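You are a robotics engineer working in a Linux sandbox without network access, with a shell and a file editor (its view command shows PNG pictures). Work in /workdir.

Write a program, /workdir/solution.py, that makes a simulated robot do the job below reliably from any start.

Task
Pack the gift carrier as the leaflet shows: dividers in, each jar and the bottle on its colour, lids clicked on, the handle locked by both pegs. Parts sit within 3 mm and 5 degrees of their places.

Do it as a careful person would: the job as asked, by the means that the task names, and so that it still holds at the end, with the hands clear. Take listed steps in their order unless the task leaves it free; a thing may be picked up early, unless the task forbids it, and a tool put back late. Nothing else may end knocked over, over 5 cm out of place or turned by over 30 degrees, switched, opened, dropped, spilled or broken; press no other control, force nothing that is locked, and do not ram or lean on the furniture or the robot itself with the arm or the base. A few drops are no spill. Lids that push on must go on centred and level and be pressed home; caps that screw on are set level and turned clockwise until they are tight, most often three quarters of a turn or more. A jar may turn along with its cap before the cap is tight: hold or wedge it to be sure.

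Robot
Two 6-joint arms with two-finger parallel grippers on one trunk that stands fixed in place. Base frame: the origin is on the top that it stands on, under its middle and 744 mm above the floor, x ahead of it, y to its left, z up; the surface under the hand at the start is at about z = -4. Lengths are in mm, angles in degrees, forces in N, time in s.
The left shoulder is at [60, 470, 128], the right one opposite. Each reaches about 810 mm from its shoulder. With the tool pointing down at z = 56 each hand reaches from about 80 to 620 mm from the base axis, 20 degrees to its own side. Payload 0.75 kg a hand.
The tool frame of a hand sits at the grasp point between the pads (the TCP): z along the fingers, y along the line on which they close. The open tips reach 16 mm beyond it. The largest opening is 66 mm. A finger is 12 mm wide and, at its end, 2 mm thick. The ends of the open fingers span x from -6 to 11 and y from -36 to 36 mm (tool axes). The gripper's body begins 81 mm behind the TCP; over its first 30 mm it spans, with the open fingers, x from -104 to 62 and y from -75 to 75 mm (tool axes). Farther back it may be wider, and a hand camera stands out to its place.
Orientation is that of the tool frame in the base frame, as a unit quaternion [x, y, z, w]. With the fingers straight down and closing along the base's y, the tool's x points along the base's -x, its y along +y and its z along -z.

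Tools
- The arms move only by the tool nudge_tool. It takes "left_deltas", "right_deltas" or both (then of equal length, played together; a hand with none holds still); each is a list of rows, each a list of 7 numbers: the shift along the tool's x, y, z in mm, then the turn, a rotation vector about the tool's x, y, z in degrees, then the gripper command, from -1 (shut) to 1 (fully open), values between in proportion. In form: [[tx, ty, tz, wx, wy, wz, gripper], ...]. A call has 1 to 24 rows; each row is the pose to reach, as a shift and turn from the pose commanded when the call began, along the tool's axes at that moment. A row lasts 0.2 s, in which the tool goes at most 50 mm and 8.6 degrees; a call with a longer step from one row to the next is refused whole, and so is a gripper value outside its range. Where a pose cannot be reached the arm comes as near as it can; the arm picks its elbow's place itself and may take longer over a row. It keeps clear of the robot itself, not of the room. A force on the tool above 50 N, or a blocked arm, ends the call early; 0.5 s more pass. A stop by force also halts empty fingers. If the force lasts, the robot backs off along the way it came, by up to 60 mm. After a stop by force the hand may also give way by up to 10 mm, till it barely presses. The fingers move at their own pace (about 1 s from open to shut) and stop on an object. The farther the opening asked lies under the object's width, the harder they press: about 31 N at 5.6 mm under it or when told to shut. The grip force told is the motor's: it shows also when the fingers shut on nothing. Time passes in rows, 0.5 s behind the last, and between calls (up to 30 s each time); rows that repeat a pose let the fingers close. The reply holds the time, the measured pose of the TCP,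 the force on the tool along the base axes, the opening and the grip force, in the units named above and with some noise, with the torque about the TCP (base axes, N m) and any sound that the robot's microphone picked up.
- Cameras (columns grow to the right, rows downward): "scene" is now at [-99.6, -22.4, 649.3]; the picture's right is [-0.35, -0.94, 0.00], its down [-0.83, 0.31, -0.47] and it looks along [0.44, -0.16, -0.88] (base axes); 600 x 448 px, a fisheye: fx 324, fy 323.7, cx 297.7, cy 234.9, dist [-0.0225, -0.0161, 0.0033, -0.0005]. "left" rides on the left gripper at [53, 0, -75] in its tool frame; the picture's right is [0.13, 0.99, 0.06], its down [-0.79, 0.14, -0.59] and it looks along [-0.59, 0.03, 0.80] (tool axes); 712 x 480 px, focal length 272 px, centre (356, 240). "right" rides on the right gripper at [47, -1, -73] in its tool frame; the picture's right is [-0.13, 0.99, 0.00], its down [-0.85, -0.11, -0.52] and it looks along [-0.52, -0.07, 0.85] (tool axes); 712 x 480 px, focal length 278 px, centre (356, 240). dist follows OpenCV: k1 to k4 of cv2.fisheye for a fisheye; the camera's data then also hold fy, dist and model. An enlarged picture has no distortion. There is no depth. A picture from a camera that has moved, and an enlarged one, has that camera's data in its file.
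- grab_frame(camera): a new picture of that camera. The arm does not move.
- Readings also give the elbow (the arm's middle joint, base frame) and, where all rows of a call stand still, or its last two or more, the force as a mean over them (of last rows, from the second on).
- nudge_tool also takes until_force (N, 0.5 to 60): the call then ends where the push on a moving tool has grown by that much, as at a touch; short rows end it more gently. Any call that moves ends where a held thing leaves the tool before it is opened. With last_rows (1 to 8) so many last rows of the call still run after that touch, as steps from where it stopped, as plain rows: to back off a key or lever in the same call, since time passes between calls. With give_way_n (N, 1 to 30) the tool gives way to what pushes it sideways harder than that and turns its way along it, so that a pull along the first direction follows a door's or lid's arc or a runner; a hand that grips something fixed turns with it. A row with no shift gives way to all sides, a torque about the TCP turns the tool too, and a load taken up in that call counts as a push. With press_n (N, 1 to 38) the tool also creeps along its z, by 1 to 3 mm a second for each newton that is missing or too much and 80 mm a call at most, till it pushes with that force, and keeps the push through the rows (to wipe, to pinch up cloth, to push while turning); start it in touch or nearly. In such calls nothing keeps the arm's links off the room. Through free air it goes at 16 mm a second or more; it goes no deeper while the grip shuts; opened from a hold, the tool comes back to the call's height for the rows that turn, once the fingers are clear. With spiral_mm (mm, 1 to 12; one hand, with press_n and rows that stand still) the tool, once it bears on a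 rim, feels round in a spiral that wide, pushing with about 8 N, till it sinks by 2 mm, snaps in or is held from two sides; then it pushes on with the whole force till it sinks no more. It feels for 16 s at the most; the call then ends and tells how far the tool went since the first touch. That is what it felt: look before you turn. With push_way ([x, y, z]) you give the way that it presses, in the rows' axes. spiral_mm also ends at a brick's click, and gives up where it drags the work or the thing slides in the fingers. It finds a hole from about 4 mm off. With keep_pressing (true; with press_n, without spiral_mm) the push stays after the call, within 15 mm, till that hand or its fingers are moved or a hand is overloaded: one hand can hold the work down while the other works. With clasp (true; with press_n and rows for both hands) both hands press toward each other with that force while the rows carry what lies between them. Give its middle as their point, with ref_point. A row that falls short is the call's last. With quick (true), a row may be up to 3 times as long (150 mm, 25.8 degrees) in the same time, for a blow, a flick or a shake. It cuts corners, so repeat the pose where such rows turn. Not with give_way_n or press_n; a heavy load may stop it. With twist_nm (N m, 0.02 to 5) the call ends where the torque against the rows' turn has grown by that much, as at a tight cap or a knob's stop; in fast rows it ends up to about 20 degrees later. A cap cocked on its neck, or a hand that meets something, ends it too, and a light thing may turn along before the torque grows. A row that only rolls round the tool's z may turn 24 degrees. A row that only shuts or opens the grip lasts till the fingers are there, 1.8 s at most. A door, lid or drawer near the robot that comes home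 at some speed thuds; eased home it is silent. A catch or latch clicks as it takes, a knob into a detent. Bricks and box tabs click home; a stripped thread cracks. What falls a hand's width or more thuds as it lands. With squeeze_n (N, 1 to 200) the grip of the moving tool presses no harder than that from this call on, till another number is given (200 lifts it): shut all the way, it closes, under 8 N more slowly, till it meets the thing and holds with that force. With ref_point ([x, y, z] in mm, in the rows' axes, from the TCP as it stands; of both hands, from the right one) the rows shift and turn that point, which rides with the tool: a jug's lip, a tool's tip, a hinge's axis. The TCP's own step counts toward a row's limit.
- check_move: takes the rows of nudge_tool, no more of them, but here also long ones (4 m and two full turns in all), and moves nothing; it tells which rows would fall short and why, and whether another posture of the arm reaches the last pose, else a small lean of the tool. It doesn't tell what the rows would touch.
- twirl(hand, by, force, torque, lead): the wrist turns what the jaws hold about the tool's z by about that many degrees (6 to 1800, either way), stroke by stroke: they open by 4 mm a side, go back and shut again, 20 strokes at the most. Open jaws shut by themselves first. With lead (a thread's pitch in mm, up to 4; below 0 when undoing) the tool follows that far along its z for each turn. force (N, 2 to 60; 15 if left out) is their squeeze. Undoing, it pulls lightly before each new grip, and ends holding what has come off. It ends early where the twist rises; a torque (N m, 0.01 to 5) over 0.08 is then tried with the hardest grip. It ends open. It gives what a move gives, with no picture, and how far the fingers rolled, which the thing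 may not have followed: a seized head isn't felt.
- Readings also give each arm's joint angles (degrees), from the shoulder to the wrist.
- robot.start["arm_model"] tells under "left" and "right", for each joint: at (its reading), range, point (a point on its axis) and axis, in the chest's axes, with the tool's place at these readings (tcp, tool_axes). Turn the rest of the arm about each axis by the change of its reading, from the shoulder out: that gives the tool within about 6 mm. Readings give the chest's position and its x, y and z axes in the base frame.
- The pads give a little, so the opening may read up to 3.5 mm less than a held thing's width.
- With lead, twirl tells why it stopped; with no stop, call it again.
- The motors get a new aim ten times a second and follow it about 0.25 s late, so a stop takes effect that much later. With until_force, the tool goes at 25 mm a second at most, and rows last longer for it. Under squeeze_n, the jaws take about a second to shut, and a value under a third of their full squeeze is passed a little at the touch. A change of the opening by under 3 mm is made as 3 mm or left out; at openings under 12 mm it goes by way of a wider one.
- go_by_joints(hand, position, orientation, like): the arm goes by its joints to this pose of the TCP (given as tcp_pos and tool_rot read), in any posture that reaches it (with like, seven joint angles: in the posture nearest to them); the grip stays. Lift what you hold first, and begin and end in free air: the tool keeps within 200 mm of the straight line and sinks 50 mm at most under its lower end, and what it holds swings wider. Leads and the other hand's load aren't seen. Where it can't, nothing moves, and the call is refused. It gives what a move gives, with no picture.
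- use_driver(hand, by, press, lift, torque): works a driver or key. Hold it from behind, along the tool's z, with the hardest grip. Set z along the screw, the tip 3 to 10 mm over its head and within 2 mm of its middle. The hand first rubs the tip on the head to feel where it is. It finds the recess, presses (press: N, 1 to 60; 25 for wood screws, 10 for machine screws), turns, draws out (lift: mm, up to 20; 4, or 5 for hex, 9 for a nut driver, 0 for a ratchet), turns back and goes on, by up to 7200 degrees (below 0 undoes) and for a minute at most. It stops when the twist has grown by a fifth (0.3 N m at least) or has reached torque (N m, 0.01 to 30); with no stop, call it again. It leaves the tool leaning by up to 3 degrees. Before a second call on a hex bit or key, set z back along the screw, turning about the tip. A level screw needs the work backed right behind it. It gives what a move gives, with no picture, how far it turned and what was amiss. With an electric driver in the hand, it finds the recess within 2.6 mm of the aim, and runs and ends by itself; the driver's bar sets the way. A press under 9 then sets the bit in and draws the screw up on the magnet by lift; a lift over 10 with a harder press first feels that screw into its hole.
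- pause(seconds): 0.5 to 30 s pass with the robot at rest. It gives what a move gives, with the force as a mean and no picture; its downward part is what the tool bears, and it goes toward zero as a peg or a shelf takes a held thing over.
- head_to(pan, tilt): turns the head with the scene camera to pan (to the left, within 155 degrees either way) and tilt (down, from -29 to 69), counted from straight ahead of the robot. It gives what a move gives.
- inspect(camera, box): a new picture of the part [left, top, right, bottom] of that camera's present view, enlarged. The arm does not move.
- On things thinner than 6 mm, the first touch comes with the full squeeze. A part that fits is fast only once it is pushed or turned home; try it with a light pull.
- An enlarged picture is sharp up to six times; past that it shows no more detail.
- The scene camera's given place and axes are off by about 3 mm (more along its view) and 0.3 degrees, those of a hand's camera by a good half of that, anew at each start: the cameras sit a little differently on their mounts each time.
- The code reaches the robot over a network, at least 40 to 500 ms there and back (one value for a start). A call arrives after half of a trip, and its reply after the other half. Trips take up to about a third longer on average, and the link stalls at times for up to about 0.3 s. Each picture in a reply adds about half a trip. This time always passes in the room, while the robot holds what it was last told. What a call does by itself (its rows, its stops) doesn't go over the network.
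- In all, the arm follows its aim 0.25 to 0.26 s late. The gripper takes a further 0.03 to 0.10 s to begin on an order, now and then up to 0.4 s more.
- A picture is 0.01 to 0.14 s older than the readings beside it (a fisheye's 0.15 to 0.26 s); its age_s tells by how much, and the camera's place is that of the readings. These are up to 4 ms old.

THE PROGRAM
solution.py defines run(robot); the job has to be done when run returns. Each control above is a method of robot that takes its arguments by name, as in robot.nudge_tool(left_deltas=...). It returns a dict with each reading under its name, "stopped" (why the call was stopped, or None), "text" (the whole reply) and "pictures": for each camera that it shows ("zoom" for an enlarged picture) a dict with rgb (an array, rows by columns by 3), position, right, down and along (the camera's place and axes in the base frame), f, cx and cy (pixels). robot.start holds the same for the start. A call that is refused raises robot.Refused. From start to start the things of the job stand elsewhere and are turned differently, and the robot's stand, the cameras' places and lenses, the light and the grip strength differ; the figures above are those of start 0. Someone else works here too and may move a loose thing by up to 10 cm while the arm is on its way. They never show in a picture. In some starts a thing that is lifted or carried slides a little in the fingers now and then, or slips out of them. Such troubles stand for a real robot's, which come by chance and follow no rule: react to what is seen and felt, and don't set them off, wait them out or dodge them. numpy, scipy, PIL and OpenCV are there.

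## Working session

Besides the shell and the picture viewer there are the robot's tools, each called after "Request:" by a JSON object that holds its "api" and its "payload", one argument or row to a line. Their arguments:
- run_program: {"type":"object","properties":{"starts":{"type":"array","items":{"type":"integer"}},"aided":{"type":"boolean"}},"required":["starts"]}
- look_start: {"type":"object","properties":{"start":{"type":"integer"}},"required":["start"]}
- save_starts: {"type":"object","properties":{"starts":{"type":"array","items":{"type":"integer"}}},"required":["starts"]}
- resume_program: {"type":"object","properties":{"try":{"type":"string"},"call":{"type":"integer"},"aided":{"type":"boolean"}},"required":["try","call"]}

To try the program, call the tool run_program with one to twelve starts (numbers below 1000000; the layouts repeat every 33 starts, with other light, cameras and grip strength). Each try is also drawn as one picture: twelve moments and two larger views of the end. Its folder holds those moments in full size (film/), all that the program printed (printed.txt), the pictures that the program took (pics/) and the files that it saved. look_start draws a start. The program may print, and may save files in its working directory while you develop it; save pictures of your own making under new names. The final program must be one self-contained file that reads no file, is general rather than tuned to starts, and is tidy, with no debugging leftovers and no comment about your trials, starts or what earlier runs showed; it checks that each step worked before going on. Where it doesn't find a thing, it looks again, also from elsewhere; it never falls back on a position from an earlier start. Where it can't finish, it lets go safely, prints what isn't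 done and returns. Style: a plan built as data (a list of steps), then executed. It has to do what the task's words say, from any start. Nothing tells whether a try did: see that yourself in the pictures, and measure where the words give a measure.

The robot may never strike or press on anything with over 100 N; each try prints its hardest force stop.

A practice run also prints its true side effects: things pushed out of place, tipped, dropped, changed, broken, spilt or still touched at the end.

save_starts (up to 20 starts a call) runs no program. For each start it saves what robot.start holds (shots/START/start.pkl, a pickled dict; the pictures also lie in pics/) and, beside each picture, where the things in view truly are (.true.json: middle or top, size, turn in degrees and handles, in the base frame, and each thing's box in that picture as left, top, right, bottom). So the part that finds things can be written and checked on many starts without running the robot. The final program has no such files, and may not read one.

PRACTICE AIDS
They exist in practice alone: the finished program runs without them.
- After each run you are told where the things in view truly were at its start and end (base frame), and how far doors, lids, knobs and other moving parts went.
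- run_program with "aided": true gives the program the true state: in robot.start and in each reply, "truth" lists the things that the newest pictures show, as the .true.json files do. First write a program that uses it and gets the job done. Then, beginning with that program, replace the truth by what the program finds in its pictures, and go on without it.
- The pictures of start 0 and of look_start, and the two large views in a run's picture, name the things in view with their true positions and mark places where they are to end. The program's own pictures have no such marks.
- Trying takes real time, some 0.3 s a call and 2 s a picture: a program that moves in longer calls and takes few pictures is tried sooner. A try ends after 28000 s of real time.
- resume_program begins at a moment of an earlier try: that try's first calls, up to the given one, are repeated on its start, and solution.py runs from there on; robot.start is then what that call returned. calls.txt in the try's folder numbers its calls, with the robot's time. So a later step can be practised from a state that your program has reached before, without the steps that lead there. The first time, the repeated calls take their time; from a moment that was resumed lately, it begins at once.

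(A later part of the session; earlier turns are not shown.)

```bash
cd /workdir && cat src/g_ways.py
```

```text
# ---------------------------------------------------------------- choosing holds and ways

# For each kind: where the finger tips may hold it (x, z, turn, width between the pads), the heights over its seat
# at which it meets a narrow mouth, the way out of the seat along its own axes, and how far off it may be at a mouth.
Part = namedtuple("Part", "holds mouths out play")
PARTS = {
    "long divider": Part([(x, 18, 0, 8) for x in (0, -12, 12)], [34], EZ, 0.5),
    "short divider": Part([(x, 18, 0, 8) for x in (-20, 20, -32, 32)], [34, 16.6], EZ, 0.5),
    "jar": Part([(0, 37.5, 0, 44)], [34], EZ, 2.0),
    "bottle": Part([(0, 44, 0, 44)], [34], EZ, 2.0),
    "lid": Part([(0, 4, 0, 45)], [11.5], EZ, 0.6),
    "handle": Part([(x, 113, 0, 24) for x in (0, -30, 30)], [36], EZ, 0.6),
    "peg": Part([(-11, 3, 0, 16), (-11, 3, 180, 16), (0, 3, 90, 38.5), (0, 3, 270, 38.5)], [20.6], -EX, 0.8),
}
TILTS = (0, 12, -12, 16, 20, 24, -24, 28, 33, -33, 40, -40, 48, -48)
TIP = PAD + 4 * EZ
ROOM_TO_TAKE, ROOM_TO_LEAVE, ROOM_IN_NOTCH = 12.0, 7.0, 5.0
MEETING_HEIGHT = 170.0

# A hold: the tool's pose in the part's frame, the width between the pads, how much wider they may open,
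# and whether the part can be seated with it.
Hold = namedtuple("Hold", "cost T width room seats", defaults=[False])
# A carry: the like poses of a hold in which a thing is taken and is left, and where it is left.
Carry = namedtuple("Carry", "cost arm thing hold taken left place")


def upright_holds(kind, scale):
    for (x, z, yaw, width), tilt in itertools.product(PARTS[kind].holds, TILTS):
        height = z * scale + 4 * np.cos(tilt * RAD) + 5.5 * abs(np.sin(tilt * RAD))
        pads = pose(down(yaw, tilt), (x * scale, 0, height))
        cost = (tilt / 30) ** 2 / 2 + abs(x) / 50 + yaw % 180 / 60
        yield Hold(cost, pads @ shift(*-PAD), width * scale, ROOM_TO_TAKE, seats=True)


def rescue_holds(kind, scale):
    """Holds for a fallen part: slanting ones, with which a quarter turn round the pads stands it up,
    and square ones, to shift it or to hold it out to the other hand."""
    flat = [down(90, 90) @ rz(90) @ ry(tilt) for tilt in (0, 25, -25)]
    tips = {
        "long divider": [*((down(90, tilt), (0, -1.2, 24), 50.4, ROOM_IN_NOTCH) for tilt in (45, 90)),
                         *((R, (x, 0.3, 17), 34, ROOM_TO_TAKE) for R in flat for x in (0, -55, 55, -75, 75))],
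        "short divider": [*((down(90, 90), (x, -1, 6), 55.7, ROOM_IN_NOTCH) for x in (-32.6, 32.6)),
                          *((R, (x, 0.3, 17), 34, ROOM_TO_TAKE) for R in flat for x in (-22, 22, -45, 45))],
        "handle": [*((down(90, tilt), (x, 6, 58), 6, ROOM_TO_TAKE) for x in (-109, 109) for tilt in (45, 90)),
                   *((R, (x, 5, 119), 13, ROOM_TO_TAKE) for R in flat for x in (0, -40, 40))],
        "jar": [(down(0, tilt), (9, 0, 26), 44, ROOM_TO_TAKE) for tilt in (36, 45, 54, 72, 90, 110, 135)],
        "bottle": [(down(0, tilt), (9, 0, 32), 44, ROOM_TO_TAKE) for tilt in (36, 45, 54, 72, 90, 110, 135)],
        "lid": [(down(0, tilt), (3, 0, z), 45, ROOM_TO_TAKE) for tilt, z in ((45, 6), (90, 7), (135, 9))],
        "peg": [*((down(0, -tilt), (-13, 0, 6.5), 16, ROOM_TO_TAKE) for tilt in (45, 75, -75)),
                *((down(0, -tilt), (6, 0, 6.5), 7.5, ROOM_TO_TAKE - 1) for tilt in (0, 45, 60, 75))],
    }
    for (R, tip, width, room), roll in itertools.product(tips[kind], (0, 180)):
        T = pose(R @ rz(roll), np.multiply(tip, scale)) @ shift(*-TIP)
        yield Hold(2 * (ROOM_TO_TAKE - room), T, width * scale, room)


def opening_at(scene, hold, T):
    """How wide the fingers open to take a part at T: in the carrier there is less room."""
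    cramped = scene.carrier.shape.distance(apply(inv(scene.carrier.W), [T[:3, 3]]))[0] < 5
    return min(hold.width + hold.room, hold.width + ROOM_TO_LEAVE if cramped else OPEN)


def tightness(gaps):
    """A cost of the gaps round the hand at nine stages of its way, from the hold outward."""
    return np.where(gaps > 0.6, (5, 4, 3, 4, 5, 6, 6, 6, 6) / np.clip(gaps, 0.6, 25), np.inf).sum(-1)


def reach_cost(scene, arm, thing, hold, T, seated=False, ignore=()):
    """The cost of the best of the like poses of a hold on a part at T, and that pose; one tried before costs more.
    The hand comes down from above, and at a seat it goes the last stroke the way the part goes in."""
    part = PARTS[thing.kind]
    grips = np.array(turned(360, KINDS[thing.kind].period, hold.T))
    up = np.array([[retreat(grip)] for grip in T @ grips])
    back = T[:3, :3] @ part.out * (part.mouths[0] + 12) if seated else 45 * up
    poses = np.repeat((T @ grips)[:, None], 9, axis=1)
    poses[..., :3, 3] += back * np.c_[[0, 1, 2, 3, 3, 3, 3, 3, 3]] / 3 + up * np.c_[[0, 0, 0, 0, 14, 30, 55, 80, 110]]
    cost = hold.cost + arm.strain(poses[:, [0, 3, 5]], 6, 110).mean(1)
    for earlier in arm.tried:
        cost += 4 * (norm((poses[:, 0] - earlier) * (100, 100, 100, 1), axis=(1, 2)) < 15)
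    best, points = (np.inf, None), hand_points(opening_at(scene, hold, T))
    least = cost + tightness((poses[..., 2, :3] @ points.T).min(-1) + poses[..., 2, 3] - scene.level)
    for i in np.argsort(least):
        if least[i] + 0.3 < best[0]:
            total = cost[i] + tightness(scene.clearance(poses[i], points, [thing, arm.tool, *ignore]))
            best = (total, grips[i]) if total < best[0] else best
    return best


def reach_costs(scene, thing, T, seated=False, ignore=(), like=()):
    """Cost, pose, arm and hold, for each arm and each hold of a part at T.
    Holds that are impossible in all of the like lists are not looked at."""
    holds = [*upright_holds(thing.kind, scene.scale), *(rescue_holds(thing.kind, scene.scale) if thing.fallen else ())]
    now, entries = np.allclose(T, thing.W), []
    if not now:
        ignore = [*ignore, *(arm.tool for arm in scene.arms)]
    for i, (arm, hold) in enumerate(itertools.product(scene.arms, holds)):
        useless = now and arm.held or seated and not hold.seats or like and all(np.isinf(each[i][0]) for each in like)
        cost, grip = (np.inf, None) if useless else reach_cost(scene, arm, thing, hold, T, seated, ignore)
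        entries.append((cost, grip, arm, hold))
    return entries


def cheapest(carries):
    return min(carries, key=lambda carry: carry.cost, default=Carry(np.inf, *[None] * 6))


def best_carry(thing, starts, ends, place=None):
    return cheapest(Carry(take + leave, arm, thing, hold, taken, left, place)
                    for (take, taken, arm, hold), (leave, left, _, _) in zip(starts, ends))


def free_places(scene, thing, near, room, number=3, attitude=UPRIGHT, height=0.0):
    """Poses on the table, not far from a point, where the part would have most room."""
    period = KINDS[thing.kind].period if attitude is UPRIGHT else 360
    rests = np.array(turned(period, 45, thing.shape.laid(attitude, height)))
    footprint = apply(inv(rests[0]), apply(rests[0], thing.shape.points[::4]) * (1, 1, 0) + 5 * EZ)
    places = []
    for x, y in itertools.product(range(60, 500, 30), range(-390, 400, 30)):
        poses = shift(x, y, scene.level) @ rests
        gaps = scene.clearance(poses, footprint, [thing], room, table=False)
        good = gaps > max(15, 0.6 * gaps.max())
        if good.any():
            places.append((gaps[good].mean() - 0.06 * norm((x, y) - np.array(near)), (x, y), poses[good]))
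    chosen = {}
    for _, spot, poses in sorted(places, key=lambda place: -place[0]):
        if len(chosen) < number and all(norm(np.subtract(spot, other)) > 70 for other in chosen):
            chosen[spot] = poses
    return [T for poses in chosen.values() for T in poses]


def carry_to_meet(scene, thing, start):
    """The best carry, from this start, to a place in the air where the other hand can take the part over."""
    take, taken, giver, hold = start
    taker, sign, points = scene.other(giver), SIDES[giver.side], hand_points(OPEN)
    grips = np.array([inv(taken) @ T for each in upright_holds(thing.kind, scene.scale)
                      for T in turned(360, max(KINDS[thing.kind].period, 45), each.T)])
    gaps = np.array([giver.hand.shape.distance(apply(T, points)).min() for T in grips])
    grips, gaps = grips[gaps > 5], gaps[gaps > 5]
    offers = np.array([pose(down(-sign * yaw, tilt) @ rz(roll), (x, y, scene.level + MEETING_HEIGHT))
                       for x, y, yaw, tilt, roll in itertools.product((200, 290), (-50, 50), (50, 75, 100),
                                                                      (30, 45, 60, 75), range(0, 360, 30))])
    offers = offers[giver.strain(offers, 10) < 3]
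    takings = offers[:, None] @ grips
    costs = giver.strain(offers)[:, None] + taker.strain(takings, 14) + 100 / gaps
    costs[sign * takings[..., 1, 2] < 0.4] = np.inf
    load = np.vstack([points, apply(inv(taken), thing.shape.points)])
    for i, j in zip(*np.unravel_index(np.argsort(costs, axis=None)[:200], costs.shape)):
        if min(scene.clearance([offers[i]], load, [thing]), scene.clearance([takings[i, j]], points, [thing])) > 20:
            return Carry(take + costs[i, j] + 10, giver, thing, hold, taken, taken, offers[i] @ inv(taken))
    return cheapest([])


def carry_upright(scene, thing, starts):
    """The best carry that stands a fallen part up, holds it out to the other hand, or lays it on its side."""
    near = thing.W[:2, 3]
    stands = [(reach_costs(scene, thing, place), place) for place in free_places(scene, thing, near, 60, 5)]
    options = [best_carry(thing, starts, *stand) for stand in stands]
    for start in sorted(starts, key=lambda entry: entry[0]):
        if start[0] + 14 < cheapest(options).cost and thing.parent is None:
            options.append(carry_to_meet(scene, thing, start))
    if cheapest(options).cost > 36:
        for place in free_places(scene, thing, near, 60, 5, KINDS[thing.kind].toppled):
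            stop = reach_costs(scene, thing, place)
            first = best_carry(thing, starts, stop, place)
            second = cheapest(best_carry(thing, stop, *stand) for stand in stands)
            options.append(first._replace(cost=max(first.cost, min(second.cost, 30)) + 16))
    return cheapest(options)


def carry_toward(scene, thing, seat, ignore=()):
    """The best carry to a seat, or to a place from where a new hold gets there."""
    starts, ends = reach_costs(scene, thing, thing.W, False, ignore), reach_costs(scene, thing, seat, True, ignore)
    options = [best_carry(thing, starts, ends)]
    if options[0].cost > 22 and all(np.isfinite([entry[0] for entry in costs]).any() for costs in (starts, ends)):
        for place in free_places(scene, thing, (140, 0), 45):
            stop = reach_costs(scene, thing, place, like=(starts, ends))
            first = best_carry(thing, starts, stop, place)
            options.append(first._replace(cost=max(first.cost, best_carry(thing, stop, ends).cost) + 8))
        if thing.fallen and cheapest(options).cost > 26:
            first = carry_upright(scene, thing, starts)
            options.append(first._replace(cost=first.cost + 12))
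    return cheapest(options)


def plan_carry(scene, thing, seat):
    """The next carry that helps to get a part to its seat; it may be of a neighbour that is in the way."""
    options = [carry_toward(scene, thing, seat)]
    for other in scene.loose("handle", "bottle", "jar", "lid", "peg"):
        near = other.shape.distance(apply(inv(other.W), [thing.W[:3, 3], seat[:3, 3]])).min() < 150
        if options[0].cost > 23 and near and other is not thing and not other.fallen and thing.parent is None:
            eased = carry_toward(scene, thing, seat, [other]).cost + 18
            if eased < options[0].cost:
                starts = reach_costs(scene, other, other.W)
                for place in free_places(scene, other, other.W[:2, 3], 130):
                    aside = best_carry(other, starts, reach_costs(scene, other, place, like=[starts]), place)
                    options.append(aside._replace(cost=eased + 0.1 * aside.cost))
    return cheapest(options)


def next_carry(scene, things, seat):
    """The best carry for any of these like parts; one that has fallen is fetched first."""
    for fallen in (True, False):
        carry = cheapest(plan_carry(scene, thing, seat) for thing in things if thing.fallen == fallen)
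        if np.isfinite(carry.cost):
            return carry
    raise Setback(f"no hand can take the {things[0].kind} to its place")


def within_reach(arm, T):
    """The pose, shifted toward or away from the shoulder as little as is needed to reach it."""
    away = unit((T[:3, 3] - HAND * T[:3, 2] - shoulder(arm.side))[:2])
    nearby = (shift(*d * away) @ T for d in sorted(range(-120, 130, 8), key=abs))
    return next((P for P in nearby if np.isfinite(arm.strain(P))), T)


def swing(arm, A, B, inward):
    """Poses from A to B round the shoulder, turning the way the wrist can: drawn inward halfway,
    or, without that, with all joints turning evenly."""
    a, b, centre = arm.joints(A), arm.joints(B), shoulder(arm.side)
    if inward is None:
        return [arm.model(q) for q in np.linspace(a, b, int(abs(a - b).max() / 4) + 2)]
    turn = (b[0] - b[5]) - (a[0] - a[5])
    turn += rotvec(B[:3, :3] @ (rz(turn) @ A[:3, :3]).T)[2]
    rest = rotvec((rz(turn) @ A[:3, :3]).T @ B[:3, :3])
    ends = [complex(*(T[:2, 3] - centre[:2])) for T in (A, B)]
    bearings, radii = np.angle(ends), np.abs(ends)
    length = norm([np.ptp(bearings) * radii.max(), np.ptp(radii) + 3 * abs(inward), A[2, 3] - B[2, 3]])
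    poses = []
    for s in np.linspace(0, 1, int(max(length / 26, abs(turn) / 7, norm(rest) / 5)) + 2):
        radius = radii @ (1 - s, s) - inward * np.sin(np.pi * s)
        at = radius * np.exp(1j * bearings @ (1 - s, s)) + complex(*centre[:2])
        height = (1 - s) * A[2, 3] + s * B[2, 3]
        poses.append(pose(rz(s * turn) @ A[:3, :3] @ rot(s * rest), (at.real, at.imag, height)))
    return poses


def route(scene, arm, B):
    """The lowest clear way from where the tool is to B: up, across and down."""
    A, points, ignore = arm.tool.T, arm.points(), [arm.tool]
    close = min(scene.clearance([A], points, ignore)[0] - 0.5, 0)
    hang = -min((points @ T[2, :3]).min() for T in (A, B))
    heights = np.arange(scene.level + hang + (35 if arm.held else 115), 340, 15)
    for room, height, inward in [*itertools.product((16, 8), heights, (0, 70, -70, 150)),
                                 *itertools.product([8], heights[::-1], [None])]:
        C, D = (within_reach(arm, shift(z=height - T[2, 3]) @ T) if T[2, 3] < height else T for T in (A, B))
        up, across, drop = straight(A, C, 14), swing(arm, C, D, inward), straight(D, B, 14)
        across[1:-1] = [within_reach(arm, T) for T in across[1:-1]]
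        if (np.isfinite(arm.strain(np.array(across[1:]))).all()
                and scene.clearance(across, points, ignore, room).min() >= room
                and scene.clearance(up + drop, points, ignore, 2).min() > close):
            return up + across[1:] + drop[:-1] + straight(([D] + drop)[-2], B, 7)
    raise Setback(f"the {arm.side} hand finds no clear way")


def viewpoints(scene, arm, number):
    """Postures, as unlike as can be, from which the hand's camera sees the whole carrier."""
    centre = scene.carrier.W[:3, 3]
    ahead = unit((centre - shoulder(arm.side)) * (1, 1, 0))
    corners = apply(scene.carrier.W, scene.carrier.shape.corners())
    poses = []
    for yaw, tilt, back, aside, height in itertools.product(range(0, 360, 20), (-25, 0, 25, 40), (0, 50, 100, 160, 230),
                                                            (-130, -60, 0, 60, 130), (165, 215)):
        T = pose(down(yaw, tilt), centre - back * ahead + aside * np.cross(EZ, ahead) + height * EZ)
        c = apply(inv(T @ arm.camera.T), corners)
        across, downward = (c[:, :2] / np.maximum(c[:, 2:], 1)).T
        if abs(across).max() < 1.0 and -0.8 < downward.min() and downward.mean() < -0.2:
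            poses.append(T)
    poses = np.array(poses)
    poses = poses[(arm.strain(poses, 6) < 2.5) & (scene.clearance(poses, hand_points(OPEN)) > 24)]
    joints = arm.joints(poses) * (2, 1.5, 1, 1.5, 1, 1)
    chosen = [int(joints[:, 5].argmin())]
    while len(chosen) < number:
        chosen.append(int(norm(joints[:, None] - joints[chosen], axis=2).min(1).argmax()))
    return poses[sorted(chosen, key=lambda i: joints[i, 5])]


def lookouts(scene, arm):
    """Poses from which the hand's camera looks over its side of the table."""
    poses = []
    for bearing, far in ((0, 300), (35, 430), (40, 250), (70, 430), (85, 250)):
        yaw = -bearing * SIDES[arm.side]
        poses.append(pose(down(yaw, -5), shoulder(arm.side) + rz(yaw) @ (far, 0, 100)))
    return [T for T in poses if scene.clearance([T], hand_points(OPEN))[0] > 24]
```

```bash
cd /workdir && grep -h "MEASURED peg" runs/041_*/log.txt | cut -c1-110 | head -70; cat hooks.py
```

```text
 607   892      MEASURED peg 0.4 2.3 [-0.32 -0.18 -0.83] [-0.18 -2.26 -0.50] seat [-115, 0]
 611   895     MEASURED peg 0.4 1.0 [-0.34 -0.17 -0.94] [-0.10 -0.84 -0.59] seat [-115, 0]
 659   968      MEASURED peg 0.6 4.5 [ 0.17  0.58 -0.75] [-1.00 -4.39 -0.06] seat [115, 0]
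 663   971     MEASURED peg 0.7 4.7 [ 0.14  0.64 -0.68] [-1.43 -4.47 -0.27] seat [115, 0]
 667   977     MEASURED peg 0.3 0.6 [-0.22 -0.22 -1.68] [-0.05  0.55  0.03] seat [-115, 0]
 667   977     MEASURED peg 0.5 3.4 [ 0.27  0.46 -1.08] [ 0.21 -3.41 -0.25] seat [115, 0]
 617   756      MEASURED peg 0.3 1.7 [ 0.29 -0.16 -1.30] [ 0.61 -1.60 -0.06] seat [-115, 0]
 621   758     MEASURED peg 0.2 8.6 [-0.20 -0.04 -0.11] [ 0.82 -8.53  0.77] seat [-115, 0]
 667   804      MEASURED peg 0.3 3.0 [ 0.21  0.21 -0.95] [ 0.72 -2.71  1.11] seat [-115, 0]
 671   806     MEASURED peg 0.4 7.9 [-0.33  0.13 -0.32] [ 1.00 -7.74  1.16] seat [-115, 0]
 716   869      MEASURED peg 0.4 5.4 [ 0.27  0.30 -0.47] [-0.62 -5.31 -0.42] seat [115, 0]
 720   871     MEASURED peg 0.4 6.0 [ 0.23  0.28 -0.25] [-1.14 -5.89 -0.43] seat [115, 0]
 724   875     MEASURED peg 0.3 8.3 [-0.26 -0.01 -0.01] [ 0.78 -8.21  0.35] seat [-115, 0]
 724   875     MEASURED peg 0.2 4.1 [ 0.21  0.08 -0.76] [-1.54 -3.78 -0.07] seat [115, 0]
 609   867      MEASURED peg 0.3 2.1 [-0.23 -0.17 -1.05] [ 1.03 -1.72  0.64] seat [-124, 0]
 613   870     MEASURED peg 0.8 1.2 [-0.60 -0.48 -1.14] [ 0.63 -0.89 -0.47] seat [-124, 0]
 644   913      MEASURED peg 0.3 4.7 [ 0.23  0.22 -0.74] [-0.11 -4.63  0.74] seat [124, 0]
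 648   916     MEASURED peg 0.4 4.8 [ 0.27  0.30 -0.63] [-1.18 -4.52  1.01] seat [124, 0]
 652   922     MEASURED peg 0.8 0.7 [-0.54 -0.57 -1.48] [-0.24  0.69  0.08] seat [-124, 0]
 652   922     MEASURED peg 0.4 4.0 [ 0.36  0.18 -0.96] [ 0.28 -4.02  0.21] seat [124, 0]
 643   920      MEASURED peg 0.1 0.7 [-0.07  0.03 -1.10] [ 0.19 -0.50 -0.51] seat [-108, 0]
 647   923     MEASURED peg 0.4 6.8 [-0.42  0.15 -0.17] [ 0.36 -6.80  0.10] seat [-108, 0]
 680   973      MEASURED peg 0.6 5.4 [ 0.19  0.60 -0.57] [-0.48 -5.36 -0.04] seat [108, 0]
 684   976     MEASURED peg 0.6 5.7 [ 0.19  0.52 -0.50] [-0.73 -5.68  0.21] seat [108, 0]
 688   981     MEASURED peg 0.4 6.9 [-0.40  0.08 -0.36] [ 0.58 -6.81  0.55] seat [-108, 0]
 688   981     MEASURED peg 0.3 4.1 [ 0.28  0.18 -0.91] [ 0.66 -3.96  0.80] seat [108, 0]
 568   768      MEASURED peg 0.5 4.8 [-0.39  0.30 -0.55] [ 0.65 -4.76  0.65] seat [-117, 0]
 572   771     MEASURED peg 0.5 8.0 [-0.42  0.30  0.06] [ 0.93 -7.92  0.88] seat [-117, 0]
 625   855      MEASURED peg 0.7 5.1 [ 0.55  0.41 -0.46] [-0.17 -5.07  0.26] seat [117, 0]
 629   857     MEASURED peg 0.8 5.3 [ 0.53  0.62 -0.27] [-1.16 -5.14 -0.08] seat [117, 0]
 633   862     MEASURED peg 0.4 8.0 [-0.42  0.17 -0.02] [ 0.92 -7.91  0.75] seat [-117, 0]
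 633   862     MEASURED peg 0.6 3.8 [ 0.54  0.12 -0.78] [ 1.07 -3.45  1.04] seat [117, 0]
 594   787      MEASURED peg 0.7 0.8 [-0.55 -0.45 -1.37] [-0.10 -0.10 -0.76] seat [-122, 0]
 598   789     MEASURED peg 0.8 1.1 [-0.66 -0.43 -1.18] [-0.27  0.31 -1.00] seat [-122, 0]
 648   867      MEASURED peg 0.5 5.8 [ 0.42 -0.17 -0.17] [-0.33 -5.79 -0.15] seat [122, 0]
 652   870     MEASURED peg 0.5 5.7 [ 0.44 -0.29 -0.16] [-0.49 -5.64  0.31] seat [122, 0]
 656   874     MEASURED peg 0.6 0.8 [-0.57 -0.31 -1.34] [ 0.59  0.47 -0.01] seat [-122, 0]
 656   874     MEASURED peg 0.8 3.0 [ 0.46 -0.61 -1.11] [ 0.82 -2.87  0.27] seat [122, 0]
 570   794      MEASURED peg 0.3 1.2 [-0.14 -0.29 -1.24] [ 0.66 -1.01 -0.26] seat [-109, 0]
 574   796     MEASURED peg 0.4 0.9 [-0.30 -0.25 -1.42] [ 0.69  0.39 -0.32] seat [-109, 0]
 638   894      MEASURED peg 0.6 4.4 [ 0.34  0.54 -0.81] [-0.20 -4.37  0.29] seat [109, 0]
 642   897     MEASURED peg 0.5 4.6 [ 0.31  0.42 -0.69] [ 0.36 -4.55  0.28] seat [109, 0]
 646   902     MEASURED peg 0.3 1.1 [-0.18 -0.21 -1.53] [ 0.68  0.73  0.52] seat [-109, 0]
 646   902     MEASURED peg 0.6 3.6 [ 0.34  0.47 -0.98] [ 0.32 -3.56 -0.18] seat [109, 0]
 560   708      MEASURED peg 0.4 1.0 [-0.41 -0.15 -1.01] [-0.64 -0.36 -0.72] seat [-108, 0]
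 564   710     MEASURED peg 0.6 1.3 [-0.60 -0.19 -0.94] [-0.98  0.12 -0.86] seat [-108, 0]
 619   789      MEASURED peg 0.4 5.4 [ 0.30  0.22 -0.42] [ 0.03 -5.39 -0.28] seat [108, 0]
 623   792     MEASURED peg 0.3 4.8 [ 0.30  0.13 -0.48] [-0.17 -4.79 -0.09] seat [108, 0]
 627   796     MEASURED peg 0.6 1.1 [-0.54 -0.21 -1.26] [-0.56  0.77 -0.49] seat [-108, 0]
 627   796     MEASURED peg 0.4 3.8 [ 0.42 -0.14 -0.79] [ 0.91 -3.64  0.44] seat [108, 0]
 585   772      MEASURED peg 0.5 6.8 [-0.37 -0.35 -0.42] [ 0.08 -6.80  0.18] seat [-120, 0]
 589   774     MEASURED peg 0.5 7.3 [-0.25 -0.38 -0.23] [ 0.10 -7.26  0.20] seat [-120, 0]
 642   859      MEASURED peg 0.6 3.4 [ 0.45 -0.33 -0.85] [-0.10 -3.34  0.87] seat [120, 0]
 646   861     MEASURED peg 0.6 4.2 [ 0.44 -0.45 -0.48] [ 0.94 -4.00  1.01] seat [120, 0]
 650   866     MEASURED peg 0.5 7.4 [-0.21 -0.46 -0.35] [ 0.05 -7.39  0.20] seat [-120, 0]
 650   866     MEASURED peg 0.6 3.4 [ 0.35 -0.51 -0.94] [-0.44 -3.35  0.24] seat [120, 0]
 586   891      MEASURED peg 0.7 0.6 [-0.63  0.28 -1.04] [-0.05 -0.16 -0.56] seat [-117, 0]
 590   894     MEASURED peg 0.5 1.6 [-0.47  0.07 -1.37] [-0.48  0.87 -1.31] seat [-117, 0]
 621   942      MEASURED peg 0.6 0.4 [ 0.43  0.43 -1.66] [-0.06 -0.36 -0.02] seat [117, 0]
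 625   946     MEASURED peg 1.0 1.7 [ 0.48  0.90 -0.60] [-0.86 -0.92  1.11] seat [117, 0]
 630   956     MEASURED peg 0.3 1.8 [-0.19  0.27 -1.80] [ 0.98  1.37 -0.54] seat [-117, 0]
 630   956     MEASURED peg 0.5 3.8 [ 0.30  0.37 -0.95] [ 0.40 -3.78  0.23] seat [117, 0]


# ================= DEV HOOKS (not part of the final program)
import pickle as _pk, io as _io, time as _tm, traceback as _tb, os as _os, base64 as _b64, zlib as _zl
np.set_printoptions(precision=2, suppress=True, linewidth=250, floatmode='fixed', sign=' ')
class _S: n = 0; t = 0.0; depth = 0; replies = []; scene = None; out = 'log.txt'; fits = 0; save = True; state = None; heard = ''
def _log(*a):
    with open(_S.out, 'a') as f: print('%4d %5.0f' % (_S.n, _S.t), ' ' * _S.depth, *a, file=f)
class _Rob:
    def __init__(s, r): s._r = r; s.start = r.start; s.Refused = r.Refused
    def __getattr__(s, name):
        def call(**k):
            r = getattr(s._r, name)(**k); _S.n += 1; _S.t = r.get('t', _S.t)
            slim = {a: b for a, b in r.items() if a != 'pictures'}
            slim['pictures'] = {c: {a: b for a, b in p.items() if a != 'rgb'} for c, p in r.get('pictures', {}).items()}
            for p in r.get('pictures', {}).values(): p['n'] = _S.n
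            if _S.save:
                with open('replies.pkl', 'ab') as f: _pk.dump((_S.n, name, k, slim), f)
            if 'head pan, tilt' in r['text']:
                extra = [l for l in r['text'].split('\n') if l.strip() and not l.startswith(('t:', 'left_', 'right_', 'chest', 'head pan')) and 'joints allow' not in l]
                if extra: _log('TEXT', ' | '.join(extra)[:300])
            return r
        return call
def _dump(obj):
    class P(_pk.Pickler):
        def persistent_id(s, o):
            if isinstance(o, type) and globals().get(o.__name__) is o: return ('cls', o.__name__)
            if isinstance(o, _Rob): return ('robot',)
            if type(o) is type(_dump):
                for k, v in globals().items():
                    if v is o: return ('cls', k)
            if isinstance(o, np.ndarray) and o.dtype == np.uint8: return ('zeros', o.shape)
            if isinstance(o, Shape):
                for k, b in SHAPES.items():
                    if b.tangents is o.tangents: return ('shape', k, float(o.bounds()[1, 2] / b.bounds()[1, 2]))
    f = _io.BytesIO(); P(f, 4).dump(obj); return f.getvalue()
def _load(data, robot):
    class U(_pk.Unpickler):
        def persistent_load(s, p):
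            return {'cls': lambda: globals()[p[1]], 'robot': lambda: robot, 'zeros': lambda: np.zeros(p[1], np.uint8), 'shape': lambda: SHAPES[p[1]].scaled(p[2])}[p[0]]()
    return U(_io.BytesIO(data)).load()
def _brief(x):
    if isinstance(x, Thing): return '%s@%s' % (x.kind, x.W[:3, 3].round().astype(int).tolist())
    if isinstance(x, Arm): return x.side
    if isinstance(x, Step): return x.name
    if isinstance(x, Carry): return '%s %s cost %.1f tilt %.0f %s q%s' % (x.arm.side, _brief(x.thing), x.cost, 180 - lean(x.taken), 'seat' if x.place is None else x.place[:2, 3].round().tolist(), x.arm.joints(x.thing.W @ x.taken).round().astype(int).tolist())
    return ''
def _wrap(name, after=None):
    if name not in globals(): return
    f = globals()[name]
    def g(*a, **k):
        _log('>' + name, *[b for b in map(_brief, a) if b])
        if _S.save and not any(isinstance(x, list) and x and isinstance(x[0], View) for x in a):
            with open('snaps.pkl', 'ab') as o: _pk.dump((_S.n, name, _dump((a, k, _S.state))), o)
        _S.depth += 1
        try: r = f(*a, **k)
        except Setback as e:
            if not hasattr(e, 'told'): _log('SETBACK', e); e.told = 1
            raise
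        finally: _S.depth -= 1
        if after: after(r, *a)
        return r
    globals()[name] = g
def _frame_name(fr):
    if isinstance(fr, Thing): return fr.kind
    for a in _S.scene.arms:
        for n in ('tool', 'pads', 'camera'):
            if getattr(a, n) is fr: return n
    return 'head' if fr is _S.scene.head else 'frame'
_fit = fit
def fit(views, things, priors, others=(), coarse=True):
    before = {f: f.T.copy() for f in priors}
    r = _fit(views, things, priors, others, coarse)
    if not _S.fits:
        _log('fit', [v.n for v in views], ' '.join('%s %.2f/%d' % (t.kind, *s) for t, s in r[1].items()), '|', ' '.join('%s%s' % (_frame_name(f), between(T, f.T).round(1).tolist()) for f, T in before.items()).replace(', ', ' '))
    return r
def _patch(cls, name, before=None, after=None):
    f = getattr(cls, name)
    def g(*a, **k):
        if before: before(*a, **k)
        try: return f(*a, **k)
        finally:
            if after: after(*a, **k)
    setattr(cls, name, g)
_patch(View, '__init__', lambda s, p, fr: setattr(s, 'n', p.get('n', 0)))
_patch(Scene, '__init__', lambda s, *a: setattr(_S, 'scene', s))
def _quiet(d): return lambda *a, **k: setattr(_S, 'fits', _S.fits + d)
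for _n in ('update', 'add_best'): _patch(Scene, _n, _quiet(1), _quiet(-1))
_patch(Scene, 'update', None, lambda s, *a, **k: _log('scene', ' '.join(_brief(t).replace(' ', '') + ('h%.0f' % t.hue if t.kind == 'jar' else '') + ('L%.0f' % lean(t.W) if lean(t.W) > 8 else '') for t in s.things[1:] if t.parent is None)))
_patch(Scene, 'calibrate', None, lambda s, looks, v: _log('calib', len(looks), 'k %.4f' % s.scale, s.carrier.T[:3, 3], *[(a.offsets, between(a.told_mount, a.camera.T), a.footing[:3, 3]) for a in s.arms],
    'res', np.std([between(s.carrier.T @ c, a.footing @ forward(a.side, q + a.offsets) @ a.camera.T) for a, q, c, _ in looks], axis=0)))
_patch(Arm, 'move', None, lambda s, poses, push=(0, 0, 0), free=True: _log('mv', len(poses), poses[-1][:3, 3].round(1), 'miss', s.tool.T[:3, 3] - poses[-1][:3, 3], rotvec(s.tool.T @ inv(poses[-1])), 'gap', s.gap, *(['push', np.array(push)] if norm(push) else [])))
_patch(Arm, 'fingers', None, lambda s, o: _log('fingers %.1f' % o, s.gap))
def _rel(r, scene, arm, seat, *a): _log('  rel', between(seat.W, arm.held.W), 'pads', between(shift(*PAD), arm.pads.T), 'fix', between(arm.model(arm.q), arm.tool.T))
_wrap('watch', _rel)
def _meas(r, scene, views, thing, *a):
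    m = shift(*thing.shape.bounds().mean(0)); S_ = nearest_like(thing, thing.seat)
    _log('  MEASURED', thing.kind, '%.1f %.1f' % r, (thing.T @ m)[:3, 3] - (S_ @ m)[:3, 3], between(S_, thing.T)[3:], 'seat', thing.seat.T[:2, 3].round().astype(int).tolist())
_wrap('measure', _meas)
_wrap('make_plan', lambda r, *a: _log('hues', [round(s.hue) for s in r if s.hue is not None]))
for _n in ('perform', 'take', 'locate', 'slot_in', 'stand_in', 'click_on', 'pin_in', 'set_down', 'let_go', 'recover', 'search_table', 'review', 'put_aside', 'hold_out'): _wrap(_n)
Scene.shaken = False; Thing.sought = 0; Scene.lost = {}; Scene.rng = np.random.default_rng(0); Arm.tried = []; Thing.fallen = False; Thing.doubts = 0; Arm.hold = Hold(0, np.eye(4), 44, 12)
def _snap_fallen(s, thing):
    _log('>find_fallen', _brief(thing)); s.lost = s.lost
    if _S.save:
        with open('snaps.pkl', 'ab') as o: _pk.dump((_S.n, 'find_fallen', _dump(((s, thing), {}, _S.state))), o)
_patch(Scene, 'find_fallen', _snap_fallen, lambda s, t: _log('  FOUND' if t not in s.lost else '  NOT FOUND', t.kind, apply(t.W, t.shape.bounds().mean(0)).round(), 'lean %.0f' % lean(t.W)))
_execute = execute
def execute(*a):
    _S.state = a; _S.scene = a[0]
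    return _execute(*a)
_run = run
def run(robot):
    robot = _Rob(robot); t0 = _tm.process_time()
    with open('replies.pkl', 'ab') as f: _pk.dump((0, 'start', {}, dict(robot.start, pictures={c: {a: b for a, b in p.items() if a != 'rgb'} for c, p in robot.start.get('pictures', {}).items()})), f)
    try:
        if _RESUME:
            st = _S.state = _load(_zl.decompress(_b64.b64decode(_RESUME)), robot)[2]; _S.scene = st[0]
            for a in st[0].arms: a.hand = Thing('hand', hand_shape(), np.eye(4), a.tool)
            if _FIRST in ('recover', 'find_fallen'):
                try: recover(st[0])
                except Setback as e: print(e)
            execute(*st)
        else: _run(robot)
    except Exception:
        _log(_tb.format_exc()); print(_tb.format_exc()[-400:])
    print('calls', _S.n, 'cpu %.0f' % (_tm.process_time() - t0))
_RESUME = None
```

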